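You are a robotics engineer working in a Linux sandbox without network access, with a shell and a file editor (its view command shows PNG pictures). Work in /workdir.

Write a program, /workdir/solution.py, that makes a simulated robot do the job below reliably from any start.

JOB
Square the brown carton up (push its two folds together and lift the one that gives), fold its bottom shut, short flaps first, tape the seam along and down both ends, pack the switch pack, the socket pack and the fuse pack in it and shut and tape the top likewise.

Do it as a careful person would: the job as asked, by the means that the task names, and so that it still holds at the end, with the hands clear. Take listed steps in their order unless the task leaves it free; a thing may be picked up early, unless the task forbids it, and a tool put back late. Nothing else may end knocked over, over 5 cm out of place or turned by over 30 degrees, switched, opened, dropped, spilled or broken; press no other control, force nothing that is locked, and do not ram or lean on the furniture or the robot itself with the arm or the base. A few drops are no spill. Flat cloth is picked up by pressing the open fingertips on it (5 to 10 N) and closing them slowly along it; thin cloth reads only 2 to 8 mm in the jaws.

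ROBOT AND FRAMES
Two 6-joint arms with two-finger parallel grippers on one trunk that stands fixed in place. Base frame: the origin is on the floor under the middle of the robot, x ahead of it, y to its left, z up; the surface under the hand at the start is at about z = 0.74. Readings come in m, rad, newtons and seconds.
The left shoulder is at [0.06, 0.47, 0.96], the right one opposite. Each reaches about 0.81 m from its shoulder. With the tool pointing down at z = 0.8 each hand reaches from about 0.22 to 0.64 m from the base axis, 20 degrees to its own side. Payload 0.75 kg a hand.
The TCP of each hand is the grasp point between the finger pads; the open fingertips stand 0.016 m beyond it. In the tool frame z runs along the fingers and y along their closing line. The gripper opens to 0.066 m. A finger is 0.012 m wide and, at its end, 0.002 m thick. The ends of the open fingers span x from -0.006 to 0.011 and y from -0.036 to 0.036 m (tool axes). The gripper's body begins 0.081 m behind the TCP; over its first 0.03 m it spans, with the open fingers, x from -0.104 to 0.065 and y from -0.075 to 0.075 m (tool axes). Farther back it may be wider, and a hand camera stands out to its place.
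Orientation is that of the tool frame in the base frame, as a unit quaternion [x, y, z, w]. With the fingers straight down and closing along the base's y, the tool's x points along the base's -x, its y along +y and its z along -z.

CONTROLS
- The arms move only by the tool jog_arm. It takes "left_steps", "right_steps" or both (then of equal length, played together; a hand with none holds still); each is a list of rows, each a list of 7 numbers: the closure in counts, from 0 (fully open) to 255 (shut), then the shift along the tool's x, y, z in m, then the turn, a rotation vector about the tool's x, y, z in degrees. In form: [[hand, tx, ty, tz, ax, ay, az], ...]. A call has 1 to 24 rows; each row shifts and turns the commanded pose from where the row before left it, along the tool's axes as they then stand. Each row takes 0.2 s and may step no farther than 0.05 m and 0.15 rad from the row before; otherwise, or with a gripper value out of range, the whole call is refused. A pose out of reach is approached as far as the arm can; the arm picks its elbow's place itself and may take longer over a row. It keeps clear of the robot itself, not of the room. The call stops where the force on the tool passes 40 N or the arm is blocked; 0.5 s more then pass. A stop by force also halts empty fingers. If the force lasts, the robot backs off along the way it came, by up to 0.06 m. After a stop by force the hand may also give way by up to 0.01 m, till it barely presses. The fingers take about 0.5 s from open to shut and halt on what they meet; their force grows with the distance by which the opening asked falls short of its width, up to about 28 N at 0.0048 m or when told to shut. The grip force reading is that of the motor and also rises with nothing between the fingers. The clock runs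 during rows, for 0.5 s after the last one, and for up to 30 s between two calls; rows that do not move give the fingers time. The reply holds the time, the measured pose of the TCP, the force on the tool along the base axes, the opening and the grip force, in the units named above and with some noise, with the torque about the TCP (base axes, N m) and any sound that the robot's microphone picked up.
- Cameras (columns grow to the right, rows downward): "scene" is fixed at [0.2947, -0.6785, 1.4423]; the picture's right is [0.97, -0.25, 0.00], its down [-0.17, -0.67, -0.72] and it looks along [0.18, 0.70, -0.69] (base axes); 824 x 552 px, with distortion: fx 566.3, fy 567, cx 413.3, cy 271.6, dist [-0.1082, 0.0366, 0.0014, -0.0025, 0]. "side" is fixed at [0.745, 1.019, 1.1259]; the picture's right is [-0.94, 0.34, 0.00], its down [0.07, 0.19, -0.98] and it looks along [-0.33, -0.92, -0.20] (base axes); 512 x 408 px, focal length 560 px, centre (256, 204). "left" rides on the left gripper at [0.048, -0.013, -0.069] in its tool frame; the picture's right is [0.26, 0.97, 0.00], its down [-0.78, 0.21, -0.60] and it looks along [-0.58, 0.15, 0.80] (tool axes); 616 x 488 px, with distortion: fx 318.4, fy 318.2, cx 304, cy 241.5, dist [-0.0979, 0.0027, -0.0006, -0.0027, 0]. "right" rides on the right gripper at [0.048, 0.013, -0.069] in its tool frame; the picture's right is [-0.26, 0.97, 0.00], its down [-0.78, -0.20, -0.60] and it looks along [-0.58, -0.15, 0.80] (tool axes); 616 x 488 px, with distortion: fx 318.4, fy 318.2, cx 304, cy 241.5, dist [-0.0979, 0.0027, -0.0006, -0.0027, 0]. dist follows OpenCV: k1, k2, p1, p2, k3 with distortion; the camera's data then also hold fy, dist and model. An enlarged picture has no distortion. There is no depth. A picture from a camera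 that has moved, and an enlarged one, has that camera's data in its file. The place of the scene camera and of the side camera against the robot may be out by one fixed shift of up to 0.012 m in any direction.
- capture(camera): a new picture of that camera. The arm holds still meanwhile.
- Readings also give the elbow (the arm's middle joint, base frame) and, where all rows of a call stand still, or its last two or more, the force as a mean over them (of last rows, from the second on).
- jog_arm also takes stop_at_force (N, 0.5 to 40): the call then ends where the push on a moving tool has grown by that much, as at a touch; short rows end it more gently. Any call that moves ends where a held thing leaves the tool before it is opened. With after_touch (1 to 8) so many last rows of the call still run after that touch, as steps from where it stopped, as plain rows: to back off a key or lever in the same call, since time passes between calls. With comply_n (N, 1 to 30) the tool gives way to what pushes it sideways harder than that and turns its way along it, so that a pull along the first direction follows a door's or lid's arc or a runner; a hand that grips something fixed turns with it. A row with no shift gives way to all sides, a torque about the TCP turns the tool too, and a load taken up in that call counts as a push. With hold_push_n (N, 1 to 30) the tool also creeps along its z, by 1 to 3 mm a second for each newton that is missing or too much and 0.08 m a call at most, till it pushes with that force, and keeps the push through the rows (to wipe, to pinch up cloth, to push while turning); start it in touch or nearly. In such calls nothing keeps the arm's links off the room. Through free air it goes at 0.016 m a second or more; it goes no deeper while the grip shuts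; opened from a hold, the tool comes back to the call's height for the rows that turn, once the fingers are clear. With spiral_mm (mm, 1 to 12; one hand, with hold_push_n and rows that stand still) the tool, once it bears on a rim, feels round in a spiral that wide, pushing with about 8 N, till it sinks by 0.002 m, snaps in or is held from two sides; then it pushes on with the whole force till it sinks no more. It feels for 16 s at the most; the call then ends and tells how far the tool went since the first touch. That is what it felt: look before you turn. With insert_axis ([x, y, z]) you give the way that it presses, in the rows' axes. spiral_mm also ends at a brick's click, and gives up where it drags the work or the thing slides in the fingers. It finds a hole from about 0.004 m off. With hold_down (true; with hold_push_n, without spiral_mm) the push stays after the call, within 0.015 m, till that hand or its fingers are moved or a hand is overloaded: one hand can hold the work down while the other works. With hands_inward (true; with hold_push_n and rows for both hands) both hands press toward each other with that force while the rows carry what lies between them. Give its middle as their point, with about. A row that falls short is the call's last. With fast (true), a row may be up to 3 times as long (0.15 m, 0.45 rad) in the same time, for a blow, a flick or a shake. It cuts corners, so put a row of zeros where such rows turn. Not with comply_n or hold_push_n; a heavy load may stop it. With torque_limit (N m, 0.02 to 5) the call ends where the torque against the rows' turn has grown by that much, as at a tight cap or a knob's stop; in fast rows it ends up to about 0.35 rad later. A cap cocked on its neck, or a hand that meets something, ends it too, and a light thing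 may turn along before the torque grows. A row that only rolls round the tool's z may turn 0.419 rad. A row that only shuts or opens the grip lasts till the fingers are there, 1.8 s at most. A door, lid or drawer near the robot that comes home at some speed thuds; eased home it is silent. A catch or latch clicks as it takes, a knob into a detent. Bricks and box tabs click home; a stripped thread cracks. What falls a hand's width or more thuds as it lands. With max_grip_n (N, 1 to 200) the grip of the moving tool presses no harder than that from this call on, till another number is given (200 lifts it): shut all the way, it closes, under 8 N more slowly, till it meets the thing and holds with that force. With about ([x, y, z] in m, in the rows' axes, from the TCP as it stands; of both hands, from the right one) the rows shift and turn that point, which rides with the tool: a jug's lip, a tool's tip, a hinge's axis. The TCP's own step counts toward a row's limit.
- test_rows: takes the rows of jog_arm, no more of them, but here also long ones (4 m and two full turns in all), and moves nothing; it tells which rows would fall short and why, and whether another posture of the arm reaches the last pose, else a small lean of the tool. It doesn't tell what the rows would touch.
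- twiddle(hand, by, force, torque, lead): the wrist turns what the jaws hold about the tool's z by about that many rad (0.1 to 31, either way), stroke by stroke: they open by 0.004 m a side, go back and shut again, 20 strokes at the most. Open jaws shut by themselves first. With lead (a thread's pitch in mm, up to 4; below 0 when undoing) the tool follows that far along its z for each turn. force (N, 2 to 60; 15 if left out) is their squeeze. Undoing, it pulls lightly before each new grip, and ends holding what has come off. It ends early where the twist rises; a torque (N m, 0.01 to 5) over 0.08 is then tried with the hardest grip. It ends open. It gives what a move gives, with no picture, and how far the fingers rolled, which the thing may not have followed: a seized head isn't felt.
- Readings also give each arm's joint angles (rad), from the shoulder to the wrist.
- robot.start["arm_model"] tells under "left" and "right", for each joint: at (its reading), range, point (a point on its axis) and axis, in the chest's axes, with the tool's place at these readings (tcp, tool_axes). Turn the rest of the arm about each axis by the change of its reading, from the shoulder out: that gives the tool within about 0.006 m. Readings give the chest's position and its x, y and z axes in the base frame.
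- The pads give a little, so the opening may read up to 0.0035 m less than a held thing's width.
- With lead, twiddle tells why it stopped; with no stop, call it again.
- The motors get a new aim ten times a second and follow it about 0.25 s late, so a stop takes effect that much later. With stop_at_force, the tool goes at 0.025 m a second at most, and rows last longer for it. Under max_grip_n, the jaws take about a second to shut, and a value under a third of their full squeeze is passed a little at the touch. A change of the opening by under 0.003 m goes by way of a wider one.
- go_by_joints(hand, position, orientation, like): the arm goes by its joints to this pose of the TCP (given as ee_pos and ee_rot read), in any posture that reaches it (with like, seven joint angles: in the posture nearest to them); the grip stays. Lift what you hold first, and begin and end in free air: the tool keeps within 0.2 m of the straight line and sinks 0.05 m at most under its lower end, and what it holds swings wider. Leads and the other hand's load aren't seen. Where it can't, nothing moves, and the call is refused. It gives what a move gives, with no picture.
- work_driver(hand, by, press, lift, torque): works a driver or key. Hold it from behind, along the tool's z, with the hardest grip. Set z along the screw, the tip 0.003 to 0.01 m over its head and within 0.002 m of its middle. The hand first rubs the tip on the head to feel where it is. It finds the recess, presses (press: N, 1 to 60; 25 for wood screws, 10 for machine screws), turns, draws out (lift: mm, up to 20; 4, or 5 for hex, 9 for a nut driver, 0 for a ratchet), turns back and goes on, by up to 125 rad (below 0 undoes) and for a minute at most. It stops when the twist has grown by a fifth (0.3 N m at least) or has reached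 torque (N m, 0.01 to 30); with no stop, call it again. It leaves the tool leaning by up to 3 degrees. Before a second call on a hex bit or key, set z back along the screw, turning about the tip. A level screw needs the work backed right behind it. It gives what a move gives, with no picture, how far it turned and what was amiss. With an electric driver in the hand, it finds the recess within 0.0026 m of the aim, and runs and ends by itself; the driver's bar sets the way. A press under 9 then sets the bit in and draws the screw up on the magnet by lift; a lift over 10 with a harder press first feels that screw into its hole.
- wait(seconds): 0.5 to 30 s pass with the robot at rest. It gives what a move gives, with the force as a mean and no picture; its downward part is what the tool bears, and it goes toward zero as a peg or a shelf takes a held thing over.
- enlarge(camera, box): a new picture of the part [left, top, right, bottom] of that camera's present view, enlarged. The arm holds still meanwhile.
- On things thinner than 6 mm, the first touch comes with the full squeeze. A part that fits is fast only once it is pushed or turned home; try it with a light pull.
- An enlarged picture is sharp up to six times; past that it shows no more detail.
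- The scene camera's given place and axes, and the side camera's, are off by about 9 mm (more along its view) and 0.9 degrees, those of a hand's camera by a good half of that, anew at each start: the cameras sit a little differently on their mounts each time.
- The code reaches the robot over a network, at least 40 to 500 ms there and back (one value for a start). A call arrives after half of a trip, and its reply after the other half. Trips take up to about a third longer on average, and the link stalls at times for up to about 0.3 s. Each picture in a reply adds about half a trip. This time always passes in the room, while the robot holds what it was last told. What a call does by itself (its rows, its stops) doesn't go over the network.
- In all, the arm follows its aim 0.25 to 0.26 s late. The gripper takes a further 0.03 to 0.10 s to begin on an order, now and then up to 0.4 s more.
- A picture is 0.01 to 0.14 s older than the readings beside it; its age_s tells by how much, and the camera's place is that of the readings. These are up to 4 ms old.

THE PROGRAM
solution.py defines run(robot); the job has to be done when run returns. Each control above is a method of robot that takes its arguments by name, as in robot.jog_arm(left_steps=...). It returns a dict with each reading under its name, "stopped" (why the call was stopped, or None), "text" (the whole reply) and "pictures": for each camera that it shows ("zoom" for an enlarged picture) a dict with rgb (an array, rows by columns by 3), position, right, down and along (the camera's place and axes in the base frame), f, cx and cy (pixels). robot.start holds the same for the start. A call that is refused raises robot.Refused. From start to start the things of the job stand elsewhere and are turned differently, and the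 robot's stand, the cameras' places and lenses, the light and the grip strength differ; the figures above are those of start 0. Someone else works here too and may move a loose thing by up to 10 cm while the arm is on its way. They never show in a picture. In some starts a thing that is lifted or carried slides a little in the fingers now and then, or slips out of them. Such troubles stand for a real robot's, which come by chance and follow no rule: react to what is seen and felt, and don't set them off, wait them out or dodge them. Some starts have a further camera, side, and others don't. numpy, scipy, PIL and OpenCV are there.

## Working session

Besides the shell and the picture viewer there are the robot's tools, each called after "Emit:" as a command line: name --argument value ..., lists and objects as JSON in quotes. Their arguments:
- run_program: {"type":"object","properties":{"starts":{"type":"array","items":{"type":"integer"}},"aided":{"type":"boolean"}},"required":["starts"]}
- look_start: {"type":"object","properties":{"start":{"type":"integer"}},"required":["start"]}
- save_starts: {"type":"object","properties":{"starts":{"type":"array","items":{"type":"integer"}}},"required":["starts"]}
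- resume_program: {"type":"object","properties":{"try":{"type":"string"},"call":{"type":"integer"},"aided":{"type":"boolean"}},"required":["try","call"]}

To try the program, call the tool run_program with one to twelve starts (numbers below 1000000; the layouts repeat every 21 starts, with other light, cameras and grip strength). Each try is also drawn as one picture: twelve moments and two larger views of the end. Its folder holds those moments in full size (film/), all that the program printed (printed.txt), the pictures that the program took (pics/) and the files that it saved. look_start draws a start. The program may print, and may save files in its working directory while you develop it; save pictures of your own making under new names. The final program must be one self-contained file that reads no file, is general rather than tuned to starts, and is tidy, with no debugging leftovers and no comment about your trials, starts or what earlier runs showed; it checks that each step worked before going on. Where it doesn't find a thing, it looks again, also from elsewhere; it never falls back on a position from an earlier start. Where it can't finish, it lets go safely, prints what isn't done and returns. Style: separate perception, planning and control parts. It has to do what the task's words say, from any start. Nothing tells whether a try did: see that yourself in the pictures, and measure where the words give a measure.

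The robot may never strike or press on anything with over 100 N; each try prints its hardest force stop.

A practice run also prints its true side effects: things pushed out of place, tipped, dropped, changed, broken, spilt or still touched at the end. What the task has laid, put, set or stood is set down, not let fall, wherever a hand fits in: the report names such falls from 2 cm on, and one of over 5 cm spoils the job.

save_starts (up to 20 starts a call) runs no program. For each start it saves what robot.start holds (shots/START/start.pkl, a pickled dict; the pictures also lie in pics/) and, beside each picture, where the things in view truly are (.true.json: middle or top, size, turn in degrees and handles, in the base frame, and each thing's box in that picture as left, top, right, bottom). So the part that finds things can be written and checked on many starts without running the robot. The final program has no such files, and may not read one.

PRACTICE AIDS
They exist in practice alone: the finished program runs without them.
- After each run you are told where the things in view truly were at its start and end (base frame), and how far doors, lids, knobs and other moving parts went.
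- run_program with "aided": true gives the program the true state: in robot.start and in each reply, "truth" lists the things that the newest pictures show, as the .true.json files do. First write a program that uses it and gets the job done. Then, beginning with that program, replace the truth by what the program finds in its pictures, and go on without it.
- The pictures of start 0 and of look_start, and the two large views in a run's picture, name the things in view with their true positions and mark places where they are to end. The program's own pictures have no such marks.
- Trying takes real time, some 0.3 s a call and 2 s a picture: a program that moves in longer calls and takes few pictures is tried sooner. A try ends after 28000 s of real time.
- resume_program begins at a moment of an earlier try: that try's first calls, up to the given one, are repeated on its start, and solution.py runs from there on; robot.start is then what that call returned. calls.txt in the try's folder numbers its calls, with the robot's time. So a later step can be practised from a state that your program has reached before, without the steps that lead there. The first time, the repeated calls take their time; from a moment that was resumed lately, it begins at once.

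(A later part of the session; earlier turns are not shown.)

```bash
cd /workdir && ls src dev runs | head -150 && cat src/p1_geometry.py
```

```text
dev:
an1.py
an2.py
an3.py
calba.py
calba2.py
calfit.py
calmod.py
e1.py
e10.py
e11.py
e12.py
e13.py
e14.py
e15.py
e16.py
e17.py
e18.py
e19.py
e2.py
e20.py
e21.py
e22.py
e23.py
e24.py
e25.py
e26.py
e27.py
e28.py
e29.py
e3.py
e30.py
e31.py
e32.py
e33.py
e34.py
e35.py
e36.py
e37.py
e38.py
e39.py
e4.py
e5.py
e6.py
e7.py
e8.py
e9.py
gunview.py
lay.py
lay2.py
lib.py
mk.sh
mont.py
s1.py
t1.py
t2.py
t3.py
t4.py
tab.py
vis.py

runs:
002_start6
003_start3
004_start3
005_start0
006_start14
007_start14
008_start14
009_start14
010_start14
011_start14
012_start14
013_start5
014_start19
014_start8
015_start19
016_start19
017_start19
018_start19
019_start3
020_start3
021_start3
022_start3
023_start3
024_start3
025_start19
026_start19
027_start19
028_start19
029_start19
030_start19
031_start19
032_start19
033_start19
034_start19
034_start3
034_start8
035_start19
036_start19
036_start8
037_start19
038_start19
039_start19
040_start19
041_start19
042_start19
043_start19
044_start19
045_start19
046_start19
047_start19
048_start19
049_start19
050_start19
051_start19
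052_start19
053_start19
054_start19
055_start19
056_start19

src:
p1_geometry.py
p2_things.py
p3_control.py
p4_planning.py
"""Square up a flat carton, fold and tape its bottom, pack three packs, fold and tape its top.

Parts: geometry, models of the robot and the things, control, planning, perception, the job.
Lengths are in metres; angles in degrees, except joint angles, which are in radians.
"""
import itertools
import math
from dataclasses import dataclass, field, replace

import cv2
import numpy as np
from scipy import ndimage
from scipy.optimize import least_squares
from scipy.spatial.transform import Rotation


class Failure(Exception):
    """A step could not be done."""


# ======================================================================================
# Geometry
# ======================================================================================

X, Y, Z = np.eye(3)


def vec(*values):
    return np.array(values, float)


def unit(v):
    v = np.asarray(v, float)
    return v / np.linalg.norm(v, axis=-1, keepdims=True)


def cos(degrees):
    return np.cos(np.radians(degrees))


def sin(degrees):
    return np.sin(np.radians(degrees))


def wrap(degrees, period=360):
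    return (degrees + period / 2) % period - period / 2


def heading(degrees):
    return vec(cos(degrees), sin(degrees), 0)


def from_rotvec(v):
    return Rotation.from_rotvec(v).as_matrix()


def to_rotvec(matrix):
    return Rotation.from_matrix(matrix).as_rotvec()


def turn(axis, degrees):
    return from_rotvec(np.asarray(axis, float) * math.radians(degrees))


def axis_turns(axis, radians):
    """Rotation matrices about the coordinate axis of that index, one for each angle."""
    radians = np.asarray(radians, float)
    i, j = (axis + 1) % 3, (axis + 2) % 3
    out = np.zeros(radians.shape + (3, 3))
    out[..., axis, axis] = 1
    out[..., i, i] = out[..., j, j] = np.cos(radians)
    out[..., j, i] = np.sin(radians)
    out[..., i, j] = -np.sin(radians)
    return out


def frame(z, y):
    """Axes with this z, and with y as near to the given direction as it can be."""
    z = unit(z)
    y = unit(y - z * (y @ z))
    return np.column_stack([np.cross(y, z), y, z])


def pointing(*slants):
    """The downward direction, slanted by so many degrees toward each given direction."""
    return unit(-Z + sum(direction * math.tan(math.radians(angle)) for direction, angle in slants))


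def interpolate(poses, step=0.02, angle=0.1):
    """Positions and rotations along straight moves through the poses, the first one included."""
    points, rotations = [poses[0][0][None]], [poses[0][1][None]]
    for (p0, r0), (p1, r1) in zip(poses, poses[1:]):
        twist = to_rotvec(r0.T @ r1)
        count = max(1, math.ceil(max(np.linalg.norm(p1 - p0) / step, np.linalg.norm(twist) / angle) - 1e-6))
        share = np.arange(1, count + 1)[:, None] / count
        points.append(p0 + (p1 - p0) * share)
        rotations.append(r0 @ from_rotvec(twist * share))
    return np.concatenate(points), np.concatenate(rotations)


@dataclass
class Box:
    name: str
    centre: np.ndarray
    axes: np.ndarray
    half: np.ndarray

    def corners(self):
        signs = np.array(list(itertools.product((-1, 1), repeat=3)))
        return self.centre + (signs * self.half) @ self.axes.T

    def distance(self, points):
        """Signed distance of points from the box's surface."""
        over = np.abs((points - self.centre) @ self.axes) - self.half
        return np.linalg.norm(np.maximum(over, 0), axis=-1) + np.minimum(over.max(-1), 0)

    def placed(self, origin, axes):
        return Box(self.name, origin + axes @ self.centre, axes @ self.axes, self.half)

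    def grown(self, margin):
        return replace(self, half=self.half + margin)


def block(name, low, high):
    low, high = vec(*low), vec(*high)
    return Box(name, (low + high) / 2, np.eye(3), np.abs(high - low) / 2)


# ======================================================================================
# Model of the robot
# ======================================================================================

HANDS = ("left", "right")
OPEN = 0.066
TIP = vec(0.002, 0, 0.016)                       # middle of the fingertips, from the TCP
UPPER_ARM, FOREARM, HAND = math.hypot(0.3, 0.06), 0.3, 0.2
ELBOW_BEND = math.atan2(0.06, 0.3)
JOINT_RANGE = np.array([[-3.054, 3.054], [-1.815, 1.2217], [0.035, 3.107],
                        [-3.054, 3.054], [-1.8326, 2.199], [-3.054, 3.054]])
PLATFORM = block("platform", (-0.4, -0.75, 0.6), (0.172, 0.75, 0.832))

# Spheres (x, y, z, radius) in the tool's frame; a finger's y counts from its pad.
FINGER_SPHERES = np.array([[0.002, 0.002, 0.010, 0.007], [0.002, 0.003, -0.003, 0.009],
                           [0.000, 0.005, -0.020, 0.013], [0.000, 0.006, -0.040, 0.018],
                           [0.000, 0.006, -0.064, 0.024]])
BODY_SPHERES = np.array([[0, -0.052, -0.098, 0.022], [0, 0.052, -0.098, 0.022],
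                         [0, -0.018, -0.102, 0.027], [0, 0.018, -0.102, 0.027],
                         [0, 0, -0.135, 0.038], [0, 0, -0.17, 0.036], [0, 0, -0.205, 0.04],
                         [-0.048, 0, -0.135, 0.02], [-0.084, 0, -0.129, 0.03],
                         [0.053, 0.014, -0.082, 0.016], [0.036, 0.01, -0.105, 0.014]])
FINGERS = 2 * len(FINGER_SPHERES)                # the first spheres of an arm are its fingers


class Arm:
    """Kinematics of one arm. Joint angles are as read; the offsets make them true."""

    def __init__(self, hand):
        self.hand = hand
        self.mirror = -1 if hand == "left" else 1
        self.shoulder = vec(0.06, -0.47 * self.mirror, 0.96)
        self.offsets = np.zeros(6)
        self.camera = None                       # (position, axes) in the tool's frame
        self.load = (0.0, np.zeros(3))           # mass held, and its centre in the tool's frame
        self.held = np.zeros((0, 4))             # spheres of what is held, in the tool's frame

    def chain(self, q):
        """Elbow, wrist and the frames after joints 1, 3, 4 and 6."""
        base = axis_turns(2, self.mirror * q[..., 0])
        elbow = self.shoulder + UPPER_ARM * (base @ axis_turns(1, q[..., 1] + ELBOW_BEND))[..., 2]
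        fore = base @ axis_turns(1, q[..., 1] + q[..., 2])
        rolled = fore @ axis_turns(2, self.mirror * q[..., 3])
        tool = rolled @ axis_turns(1, q[..., 4]) @ axis_turns(2, self.mirror * q[..., 5])
        return elbow, elbow + FOREARM * fore[..., 2], base, fore, rolled, tool

    def read_pose(self, q):
        """The TCP's pose as the robot reckons it."""
        _, wrist, *_, tool = self.chain(q)
        return wrist + HAND * tool[..., 2], tool

    def pose(self, q):
        """The true pose of the fingertips."""
        point, tool = self.read_pose(q + self.offsets)
        return point + tool @ TIP, tool

    def read_joints(self, point, tool, flipped):
        """Inverse of read_pose; NaN where the pose is out of reach."""
        reach = point - HAND * tool[..., 2] - self.shoulder
        azimuth = np.arctan2(reach[..., 1], reach[..., 0])
        cosine = ((reach ** 2).sum(-1) - UPPER_ARM ** 2 - FOREARM ** 2) / (2 * UPPER_ARM * FOREARM)
        bend = np.arccos(np.where(np.abs(cosine) < 1, cosine, np.nan))
        lift = (np.arctan2(np.hypot(reach[..., 0], reach[..., 1]), reach[..., 2])
                - np.arctan2(FOREARM * np.sin(bend), UPPER_ARM + FOREARM * cosine))
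        rest = np.swapaxes(axis_turns(2, azimuth) @ axis_turns(1, lift + bend), -1, -2) @ tool
        sign = np.where(flipped, -1, 1)
        return np.stack([self.mirror * azimuth, lift - ELBOW_BEND, bend + ELBOW_BEND,
                         self.mirror * np.arctan2(sign * rest[..., 1, 2], sign * rest[..., 0, 2]),
                         sign * np.arccos(np.clip(rest[..., 2, 2], -1, 1)),
                         self.mirror * np.arctan2(sign * rest[..., 2, 1], -sign * rest[..., 2, 0])], -1)

    def joints(self, point, tool, flipped):
        """Inverse of pose."""
        return wrap(self.read_joints(point - tool @ TIP, tool, flipped) - self.offsets, 2 * math.pi)

    def gravity(self, q):
        """Torque that gravity puts on each joint."""
        elbow, wrist, base, fore, rolled, tool = self.chain(q)
        axes = [self.mirror * Z, base[:, 1], base[:, 1], self.mirror * fore[:, 2], rolled[:, 1],
                self.mirror * tool[:, 2]]
        pivots = [self.shoulder, self.shoulder, elbow, wrist, wrist, wrist]
        masses = [(1, 0.8, self.shoulder + 0.68 * (elbow - self.shoulder)),
                  (2, 0.32, elbow + 0.35 * (wrist - elbow)), (3, 0.41, elbow + 0.85 * (wrist - elbow)),
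                  (4, 0.12, wrist + 0.04 * tool[:, 2]), (5, 0.6, wrist + tool @ vec(-0.01, 0, 0.1)),
                  (5, self.load[0], wrist + tool @ (HAND * Z + self.load[1]))]
        moments = [sum(mass * (centre - pivot) for link, mass, centre in masses if link >= j)
                   for j, pivot in enumerate(pivots)]
        return 9.81 * (np.cross(Z, np.array(moments)) * np.array(axes)).sum(1)

    def spheres(self, q, opening=OPEN):
        """Centres and radii of spheres that cover fingers, hand, forearm, upper arm and load."""
        elbow, wrist, *_, tool = self.chain(q + self.offsets)
        finger = FINGER_SPHERES + vec(0, opening / 2, 0, 0)
        local = np.vstack([finger, finger * vec(1, -1, 1, 1), BODY_SPHERES * vec(1, self.mirror, 1, 1), self.held])
        hand = (wrist + HAND * tool[..., 2])[..., None, :] + local[:, :3] @ np.swapaxes(tool, -1, -2)
        share = np.linspace(0, 0.84, 6)[:, None]
        fore = elbow[..., None, :] + (wrist - elbow)[..., None, :] * share
        upper = elbow[..., None, :] + (self.shoulder - elbow)[..., None, :] * share[1:5]
        radii = np.r_[local[:, 3], 0.06, 0.04, 0.035, 0.05, 0.05, 0.035, [0.04] * 4]
        return np.concatenate([hand, fore, upper], -2), radii

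    def within_reach(self, point, tool, reach=0.578):
        """The tool, leant about its fingertips toward the shoulder as far as reach demands."""
        home = self.shoulder - point
        for _ in range(90):
            if np.linalg.norm(home + (HAND + TIP[2]) * tool[:, 2]) <= reach:
                break
            tool = turn(unit(np.cross(-tool[:, 2], home)), 0.6) @ tool
        return tool


def joint_margin(q):
    """How far each posture is from joint limits and from the wrist's and elbow's dead points."""
    margin = np.minimum(q - JOINT_RANGE[:, 0], JOINT_RANGE[:, 1] - q).min(-1)
    margin = np.minimum(margin, np.minimum(np.abs(q[..., 4]) - 0.1, q[..., 2] - 0.5))
    return np.nan_to_num(margin, nan=-1.0)
```

```bash
cd /workdir && cat src/p2_things.py src/p3_control.py
```

```text
# ======================================================================================
# Models of the things
# ======================================================================================

TABLE = 0.74
BOARD = 0.0035
HALF_LENGTH, HALF_WIDTH = 0.1118, 0.0768         # to the middle of the walls' board
SHORT_HINGE, LONG_HINGE = 0.0475, 0.051          # from the middle of the walls
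FLAP = 0.075
SHUT = LONG_HINGE + BOARD / 2
OPEN_FLAPS, SHUT_FLAPS = (0.0,) * 4, (90.0,) * 4


@dataclass(frozen=True)
class Carton:
    """The carton is a tube with four flaps at either mouth.

    u runs along its long walls, `axis` through the tube and w across. The `upper` mouth is the
    one that `axis` points to: on top when the carton stands, its bottom when it lies. Flaps are
    listed as -u, +u (the short ones), -w, +w; 0 is straight, 90 shut, below 0 splayed.
    `corner` is the angle between the walls: about 2 when flat, 90 when square.
    """
    x: float
    y: float
    yaw: float
    lying: bool = True
    corner: float = 2.0
    upper: tuple = OPEN_FLAPS
    lower: tuple = OPEN_FLAPS

    @property
    def axes(self):
        u = heading(self.yaw)
        axis = np.cross(u, Z) if self.lying else Z
        return np.column_stack([u, np.cross(axis, u), axis])

    @property
    def rise(self):
        """Half the distance between the long walls."""
        return (HALF_WIDTH - BOARD / 2) * sin(self.corner) + BOARD / 2

    @property
    def centre(self):
        if self.lying:
            return vec(self.x, self.y, TABLE + self.rise + BOARD / 2)
        return vec(self.x, self.y, TABLE + max(SHUT, LONG_HINGE + FLAP * cos(self.lower[2])))

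    def at(self, along, across, height):
        return self.centre + self.axes @ vec(along, across, height)

    def wall(self, side):
        """Middle, inward normal, hinge height and half length of a wall, in the carton's axes."""
        sign = 1 if side % 2 else -1
        c, s = cos(self.corner), sin(self.corner)
        if side < 2:
            return sign * vec(0.11 + s * BOARD / 2, -c * BOARD / 2, 0), -sign * vec(s, -c, 0), SHORT_HINGE, 0.075
        return sign * vec(0.075 * c, self.rise, 0), -sign * Y, LONG_HINGE, 0.11

    def hinge(self, side):
        """Middle of an upper flap's hinge, and its wall's inward normal."""
        middle, inward, height, _ = self.wall(side)
        return self.centre + self.axes @ (middle + height * Z), self.axes @ inward

    def boxes(self):
        out = []
        for side in range(4):
            middle, inward, height, length = self.wall(side)
            edge = np.cross(Z, inward)
            out.append(Box(f"carton wall {side}", middle, np.column_stack([inward, edge, Z]),
                           vec(BOARD / 2, length, height)))
            for mouth, sign, angles in (("upper", 1, self.upper), ("lower", -1, self.lower)):
                tilt = angles[side]
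                along = sign * cos(tilt) * Z + sin(tilt) * inward
                out.append(Box(f"carton {mouth} flap {side}", middle + sign * height * Z + along * FLAP / 2,
                               np.column_stack([np.cross(edge, along), edge, along]),
                               vec(BOARD / 2, length - 0.001, FLAP / 2)))
        centre, axes = self.centre, self.axes
        return [box.placed(centre, axes) for box in out]


PACK_SIZES = {"switch pack": (0.115, 0.056, 0.034), "socket pack": (0.115, 0.056, 0.038),
              "fuse pack": (0.085, 0.05, 0.034)}


@dataclass(frozen=True)
class Pack:
    name: str
    x: float
    y: float
    yaw: float
    size: tuple
    foot: float = TABLE

    @property
    def centre(self):
        return vec(self.x, self.y, self.foot + self.size[2] / 2)

    @property
    def axes(self):
        return turn(Z, self.yaw)

    def boxes(self):
        return [Box(self.name, self.centre, self.axes, vec(*self.size) / 2)]


# The tape gun's frame: origin in the middle of the handle, x toward the nose, z up when it lies.
GUN_HEIGHT = 0.029
ROLL, ROLL_RADIUS = vec(0.125, 0.024, 0), 0.055
ROLLER, ROLLER_RADIUS = vec(0.2345, -0.0327, 0), 0.0125
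GUN_MASS, GUN_BALANCE = 0.55, vec(0.12, 0, 0)
GUN_BOXES = [block("gun handle", (-0.06, -0.011, -0.016), (0.06, 0.011, 0.016)),
             Box("gun roll", ROLL, np.eye(3), vec(0.05, 0.05, 0.029)),
             block("gun nose", (0.17, -0.045, -0.029), (0.247, 0.02, 0.029))]
GUN_SPHERES = np.array([[-0.045, 0, 0, 0.02], [0, 0, 0, 0.02], [*ROLLER, 0.029], [0.195, -0.005, 0, 0.029]]
                       + [[*(ROLL + 0.03 * heading(a)), 0.029] for a in range(0, 360, 60)])
# Fingertip pose in the gun's frame. The hand slants so that the handle's end bears on the palm.
GUN_GRIP_AXES = turn(Y, -46) @ np.diag([1.0, -1.0, -1.0])
GUN_GRIP = vec(0.0455, 0, 0.003) + GUN_GRIP_AXES @ TIP


@dataclass(frozen=True)
class Gun:
    x: float
    y: float
    yaw: float

    @property
    def centre(self):
        return vec(self.x, self.y, TABLE + GUN_HEIGHT)

    @property
    def axes(self):
        return turn(Z, self.yaw)

    def boxes(self):
        return [box.placed(self.centre, self.axes) for box in GUN_BOXES]


@dataclass
class Scene:
    """What is known to stand on the table."""
    carton: Carton = None
    gun: Gun = None
    packs: dict = field(default_factory=dict)
    fixtures: list = field(default_factory=list)

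    def boxes(self, without=()):
        things = [thing for thing in (self.carton, self.gun, *self.packs.values()) if thing is not None]
        boxes = [box for thing in things for box in thing.boxes()] + self.fixtures + [PLATFORM]
        return [box for box in boxes if not box.name.startswith(tuple(without))]


# ======================================================================================
# Control
# ======================================================================================

FRICTION_LAG = vec(0.0045, 0.011, 0.009, 0.003, 0.003, 0.005)    # rad that each joint trails its aim
SAG = vec(0, -0.0026, -0.003, -0.014, -0.014, 0)                 # rad for each N m of gravity
ROWS_PER_CALL = 24


class Control:
    """Plays joint paths as jog rows, with the joints' friction and sag fed forward."""

    def __init__(self, robot):
        self.robot = robot
        self.arms = {hand: Arm(hand) for hand in HANDS}
        self.reading = robot.start
        self.sounds = []
        self.aim, self.command, self.trend = {}, {}, {}
        self.opening = {hand: OPEN for hand in HANDS}
        self.adrift = set(HANDS)                 # hands whose commanded pose is not known exactly
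        for hand in HANDS:
            self.take_over(hand)

    def note(self, reply):
        if "left_ee_pos" in reply:
            self.reading = reply
        for line in reply.get("text", "").splitlines():
            if "heard:" in line:
                self.sounds += [sound.strip() for sound in line.split("heard:")[1].split(",")]
        return reply

    def measured(self, hand):
        """Joint angles now; they are worked out from the tool's pose, which is read more finely."""
        read = np.delete(self.reading[hand + "_joint angles"], 2)
        tool = Rotation.from_quat(self.reading[hand + "_ee_rot"]).as_matrix()
        fine = self.arms[hand].read_joints(np.array(self.reading[hand + "_ee_pos"]), tool, read[4] < 0)
        return fine if np.abs(fine - read).max() < 0.015 else read

    def take_over(self, hand):
        """Go on from where the hand is."""
        self.aim[hand] = self.measured(hand)
        self.command[hand] = self.arms[hand].read_pose(self.aim[hand])
        self.trend[hand] = np.zeros(6)

    def pose(self, hand):
        return self.arms[hand].pose(self.measured(hand))

    def aimed(self, hand):
        return self.arms[hand].pose(self.aim[hand])

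    def shortfall(self, hand):
        """From the fingertips to where they are told to be."""
        return self.aimed(hand)[0] - self.pose(hand)[0]

    def force(self, hand):
        return np.array(self.reading[hand + "_contact_force"])

    def width(self, hand):
        return self.reading[hand + "_grip_width"]

    def feed_forward(self, hand, q, trend):
        arm = self.arms[hand]
        ahead = q + FRICTION_LAG * trend + SAG * arm.gravity(q)
        return arm.read_pose(np.clip(ahead, JOINT_RANGE[:, 0] + 0.002, JOINT_RANGE[:, 1] - 0.002))

    def rows(self, hand, path):
        """Jog rows for a joint path, each with the state that it leaves."""
        closure = round(255 * (1 - self.opening[hand] / OPEN))
        last, trend, (point, tool) = self.aim[hand], self.trend[hand], self.command[hand]
        out = []
        for q in path:
            trend = np.clip(trend + (q - last) / 0.0007, -1, 1)
            last = q
            goal, goal_tool = self.feed_forward(hand, q, trend)
            shift, twist = tool.T @ (goal - point), to_rotvec(tool.T @ goal_tool)
            shift *= min(1, 0.049 / max(np.linalg.norm(shift), 1e-9))
            twist *= min(1, 0.149 / max(np.linalg.norm(twist), 1e-9))
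            point, tool = point + tool @ shift, tool @ from_rotvec(twist)
            out.append(([closure, *shift.tolist(), *np.degrees(twist).tolist()], (q, trend, (point, tool))))
        return out

    def play(self, paths, hold=0, **options):
        """Play the hands' joint paths together. Returns why the move was stopped, or None."""
        count = max(len(path) for path in paths.values()) + hold
        rows = {hand: self.rows(hand, [*path, *[path[-1]] * (count - len(path))]) for hand, path in paths.items()}
        for first in range(0, count, ROWS_PER_CALL):
            parts = {hand: own[first:first + ROWS_PER_CALL] for hand, own in rows.items()}
            steps = {hand + "_steps": [row for row, _ in part] for hand, part in parts.items()}
            reply = self.note(self.robot.jog_arm(**steps, **options))
            if reply["stopped"]:
                for hand in HANDS:
                    self.take_over(hand)
                self.adrift = set(HANDS)
                return reply["stopped"]
            for hand, part in parts.items():
                self.aim[hand], self.trend[hand], self.command[hand] = part[-1][1]
        if "hold_push_n" in options:
            self.adrift |= set(paths)
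        return None

    def settle(self, hand, tolerance=0.004):
        """In free air: put the hand on its aim by its joints if it has come to rest off it."""
        q = self.aim[hand]
        askew = np.linalg.norm(to_rotvec(self.pose(hand)[1].T @ self.aimed(hand)[1]))
        if hand not in self.adrift and np.linalg.norm(self.shortfall(hand)) < tolerance and askew < 0.025:
            return
        trend = np.clip((q - self.measured(hand)) / 0.003, -1, 1)
        point, tool = self.feed_forward(hand, q, trend)
        try:
            self.note(self.robot.go_by_joints(hand=hand, position=point.tolist(), like=np.insert(q, 2, 0).tolist(),
                                              orientation=Rotation.from_matrix(tool).as_quat().tolist()))
        except self.robot.Refused:
            self.take_over(hand)
            return
        self.command[hand], self.trend[hand] = (point, tool), trend
        self.adrift.discard(hand)

    def grip(self, hand, opening, **options):
        self.opening[hand] = opening
        return self.play({hand: [self.aim[hand]]}, **options)

    def wait(self, seconds):
        self.note(self.robot.wait(seconds=seconds))

    def capture(self, hand):
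        return self.note(self.robot.capture(camera=hand))["pictures"][hand]
```

```bash
cd /workdir && cat src/p4_planning.py
```

```text
# ======================================================================================
# Planning: paths
# ======================================================================================

def other(hand):
    return HANDS[1 - HANDS.index(hand)]


@dataclass
class Plan:
    """One way to do a move with one hand: its stages are lists of fingertip poses."""
    stages: list
    cost: float = 0.0
    label: object = None
    path: np.ndarray = None
    room: float = -1.0
    score: float = -99.0


class Planner:
    """Finds joint paths that keep the arms within their range and clear of the scene."""

    def __init__(self, control, scene):
        self.control, self.scene, self.arms = control, scene, control.arms
        self.random = np.random.default_rng(0)

    def clearance(self, hand, q, boxes, opening=None, touch=(), partner=None):
        """Least distance of each posture from the table, the boxes and the other arm.

        Fingers and load may touch what `touch` names; `partner` is the other arm's posture.
        """
        arm = self.arms[hand]
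        centres, radii = arm.spheres(np.nan_to_num(q), self.control.opening[hand] if opening is None else opening)
        may_touch = np.arange(len(radii)) < FINGERS
        first = FINGERS + len(BODY_SPHERES)
        may_touch[first:first + len(arm.held)] = True
        gaps = centres[..., 2] - TABLE - radii + ("table" in touch) * may_touch
        for box in boxes:
            gaps = np.minimum(gaps, box.distance(centres) - radii + box.name.startswith(tuple(touch)) * may_touch)
        from_base = np.linalg.norm(centres - (arm.shoulder - 0.05 * Z), axis=-1) - 0.085 - radii
        gaps[..., :-4] = np.minimum(gaps, from_base)[..., :-4]
        if partner is not None:
            others, other_radii = self.arms[other(hand)].spheres(partner, self.control.opening[other(hand)])
            apart = np.linalg.norm(centres[..., :, None, :] - others[..., None, :, :], axis=-1) - other_radii
            gaps = np.minimum(gaps, apart.min(-1) - radii)
        return gaps.min(-1)

    def rank(self, hand, plans, boxes, opening=None, touch=(), flips=(False, True), room=0.015):
        """The plans that the arm can follow, best first, each with its joint path."""
        arm, out = self.arms[hand], []
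        for plan in plans:
            points, tools = interpolate([pose for stage in plan.stages for pose in stage])
            for flipped in flips:
                path = arm.joints(points, tools, flipped)
                margin = min(joint_margin(path).min(), 0.6 - np.abs(np.diff(path, axis=0)).max(initial=0))
                if not margin > 0.015:
                    continue
                gap = self.clearance(hand, path, boxes, opening, touch).min()
                travel = np.abs(path[0] - self.control.aim[hand]).sum()
                score = min(margin / 0.2, 1) + 2 * min(gap / room, 1) - plan.cost - 0.02 * travel
                out.append(replace(plan, path=path, room=gap, score=score))
        return sorted(out, key=lambda plan: -plan.score)

    def pair(self, ranked, least=-0.004):
        """The best plans for both hands, of equally many stages, that keep the hands apart."""
        options = sorted(itertools.product(ranked["left"][:8], ranked["right"][:8]),
                         key=lambda both: -both[0].score - both[1].score)
        best = None
        for left, right in options:
            if min(left.room, right.room) < least:
                continue
            joints = {}
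            for hand, plan in zip(HANDS, (left, right)):
                poses = [pose for stage in plan.stages for pose in stage]
                joints[hand] = self.arms[hand].joints(*map(np.array, zip(*poses)), plan.path[0, 4] < 0)
            apart = self.clearance("left", joints["left"], [], touch=("table",), partner=joints["right"]).min()
            score = left.score + right.score + 2 * min(apart / 0.015, 1)
            if apart > least and (best is None or score > best[0]):
                best = score, {"left": left, "right": right}
        if best is None:
            raise Failure("the hands cannot both reach their places")
        return best[1]

    def along(self, ways, step):
        """Joint paths that take each hand straight through its poses, all in step."""
        ways = {hand: [self.control.aimed(hand), *poses] for hand, poses in ways.items()}
        paths = {hand: [] for hand in ways}
        for k in range(len(next(iter(ways.values()))) - 1):
            count = max(len(interpolate(way[k:k + 2], step, 0.11)[0]) - 1 for way in ways.values())
            share = np.arange(1, count + 1)[:, None] / count
            for hand, way in ways.items():
                (p0, r0), (p1, r1) = way[k:k + 2]
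                paths[hand] += list(self.arms[hand].joints(
                    p0 + (p1 - p0) * share, r0 @ from_rotvec(to_rotvec(r0.T @ r1) * share),
                    self.control.aim[hand][4] < 0))
        for hand, path in paths.items():
            last = self.control.aim[hand]
            for k, q in enumerate(path):             # hold still at a pose that cannot be taken
                usable = np.abs(q - last).max() < 1.0 and np.all(np.abs(q - np.clip(q, *JOINT_RANGE.T)) < 0.1)
                path[k] = last = np.clip(q, *JOINT_RANGE.T) if usable else last
        return paths

    def joint_line(self, hand, postures):
        """Rows along straight joint moves. The wrist bends through straight with all else still."""
        corners = [postures[0]]
        for a, b in zip(postures, postures[1:]):
            if a[4] * b[4] < 0:
                middle = a + (b - a) * a[4] / (a[4] - b[4])
                corners += [np.r_[middle[:4], math.copysign(0.26, end[4]), middle[5]] for end in (a, b)]
            corners.append(b)
        path = []
        for a, b in zip(corners, corners[1:]):
            points, tools = self.arms[hand].pose(a + (b - a) * np.linspace(0, 1, 9)[:, None])
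            twists = np.arccos(np.clip(((tools[1:] * tools[:-1]).sum((1, 2)) - 1) / 2, -1, 1))
            count = math.ceil(max(8 * np.linalg.norm(np.diff(points, axis=0), axis=1).max() / 0.038,
                                  8 * twists.max() / 0.12, np.abs(b - a).max() / 0.15, 1))
            path += list(a + (b - a) * np.arange(1, count + 1)[:, None] / count)

    def transit(self, hand, goal, allowed=None):
        """A path through free air to the posture, or None. `allowed` may rule out postures."""
        arm, start = self.arms[hand], self.control.aim[hand]
        boxes, partner = self.scene.boxes(), self.control.aim[other(hand)]
        ends = self.clearance(hand, np.array([start, goal]), boxes, partner=partner)

        def lifted(q, height):
            point, tool = arm.pose(q)
            point = point + height * Z
            return arm.joints(point, arm.within_reach(point, tool), q[4] < 0)

        def routes():
            yield []
            for up, down in ((0, 0.06), (0.06, 0), (0.06, 0.06), (0.13, 0.06), (0.06, 0.13), (0.14, 0.14)):
                yield [lifted(q, height) for q, height in ((start, up), (goal, down)) if height]
            for attempt in range(240):
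                spread = (0.1 + attempt / 400) * vec(1, 0.7, 0.7, 1.5, 1.2, 1.5)
                vias = [start + (goal - start) * share + spread * self.random.normal(vec(0, -1, 0, 0, 0, 0))
                        for share in ((0.5,), (0.2, 0.8))[attempt % 2]]
                if attempt % 3 == 0:
                    vias = [lifted(start, 0.08), *vias, lifted(goal, 0.08)]
                yield vias

        best = None
        for vias in routes():
            if any(not joint_margin(q) > 0.05 for q in vias):
                continue
            path = self.joint_line(hand, [start, *vias, goal])
            if allowed is not None and not allowed(path):
                continue
            points = arm.pose(path)[0]
            needed = np.minimum.reduce([np.full(len(path), 0.03)] + [
                gap - 0.004 + 0.15 * np.linalg.norm(points - arm.pose(q)[0], axis=1)
                for gap, q in zip(ends, (start, goal))])
            spare = (self.clearance(hand, path, boxes, partner=partner) - needed).min()
            if spare >= 0:
                return path
            if spare > -0.012 and (best is None or spare > best[0]):
                best = spare, path
        return None if best is None else best[1]


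class Mover:
    """Carries out planned moves."""

    def __init__(self, control, planner):
        self.control, self.planner, self.arms = control, planner, control.arms

    def follow(self, ways, step=0.02, hold=0, **options):
        """Move the hands straight through their poses. Returns why they stopped, or None."""
        return self.control.play(self.planner.along(ways, step), hold, **options)

    def shift(self, hand, by, step=0.02, **options):
        point, tool = self.control.aimed(hand)
        return self.follow({hand: [(point + by, tool)]}, step, **options)

    def reach(self, hand, goal, allowed=None, hold=0, settle=True):
        """Bring a hand to a posture through free air, parking the other one if it is in the way."""
        for _ in range(3):
            path = self.planner.transit(hand, goal, allowed)
            if path is None and not len(self.arms[other(hand)].held):
                self.park(other(hand))
                path = self.planner.transit(hand, goal, allowed)
            if path is None:
                break
            stopped = self.control.play({hand: path}, hold)
            if stopped and "left the tool" in stopped:
                raise Failure(f"the {hand} hand lost what it held")
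            if stopped:
                self.shift(hand, 0.03 * Z)
            elif np.abs(self.control.measured(hand) - goal).max() < 0.15:
                if settle or hand in self.control.adrift:
                    self.control.settle(hand)
                return
            else:
                self.control.take_over(hand)
                self.control.adrift.add(hand)
        raise Failure(f"the {hand} hand finds no free way")

    def reach_both(self, goals):
        """Bring both hands to their postures, first the one whose goal the other does not block."""
        def blocked(hand):
            return self.planner.clearance(hand, goals[hand], [], touch=("table",),
                                          partner=self.control.aim[other(hand)]) < 0.03
        order = sorted(HANDS, key=blocked)
        if blocked(order[0]):
            self.park(order[1])
        for hand in order:
            self.reach(hand, goals[hand])
        if np.abs(self.control.aim[order[0]] - goals[order[0]]).max() > 0.05:
            self.reach(order[0], goals[order[0]])

    def park(self, hand):
        """Take a hand up to its own side, away from the table."""
        now = self.control.aim[hand]
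        goal = vec(0.25, -0.35, 1.75, np.clip(now[3], -0.6, 0.6), math.copysign(0.8, now[4]), now[5])
        path = self.planner.transit(hand, goal)
        if path is not None:
            self.control.play({hand: path})
```

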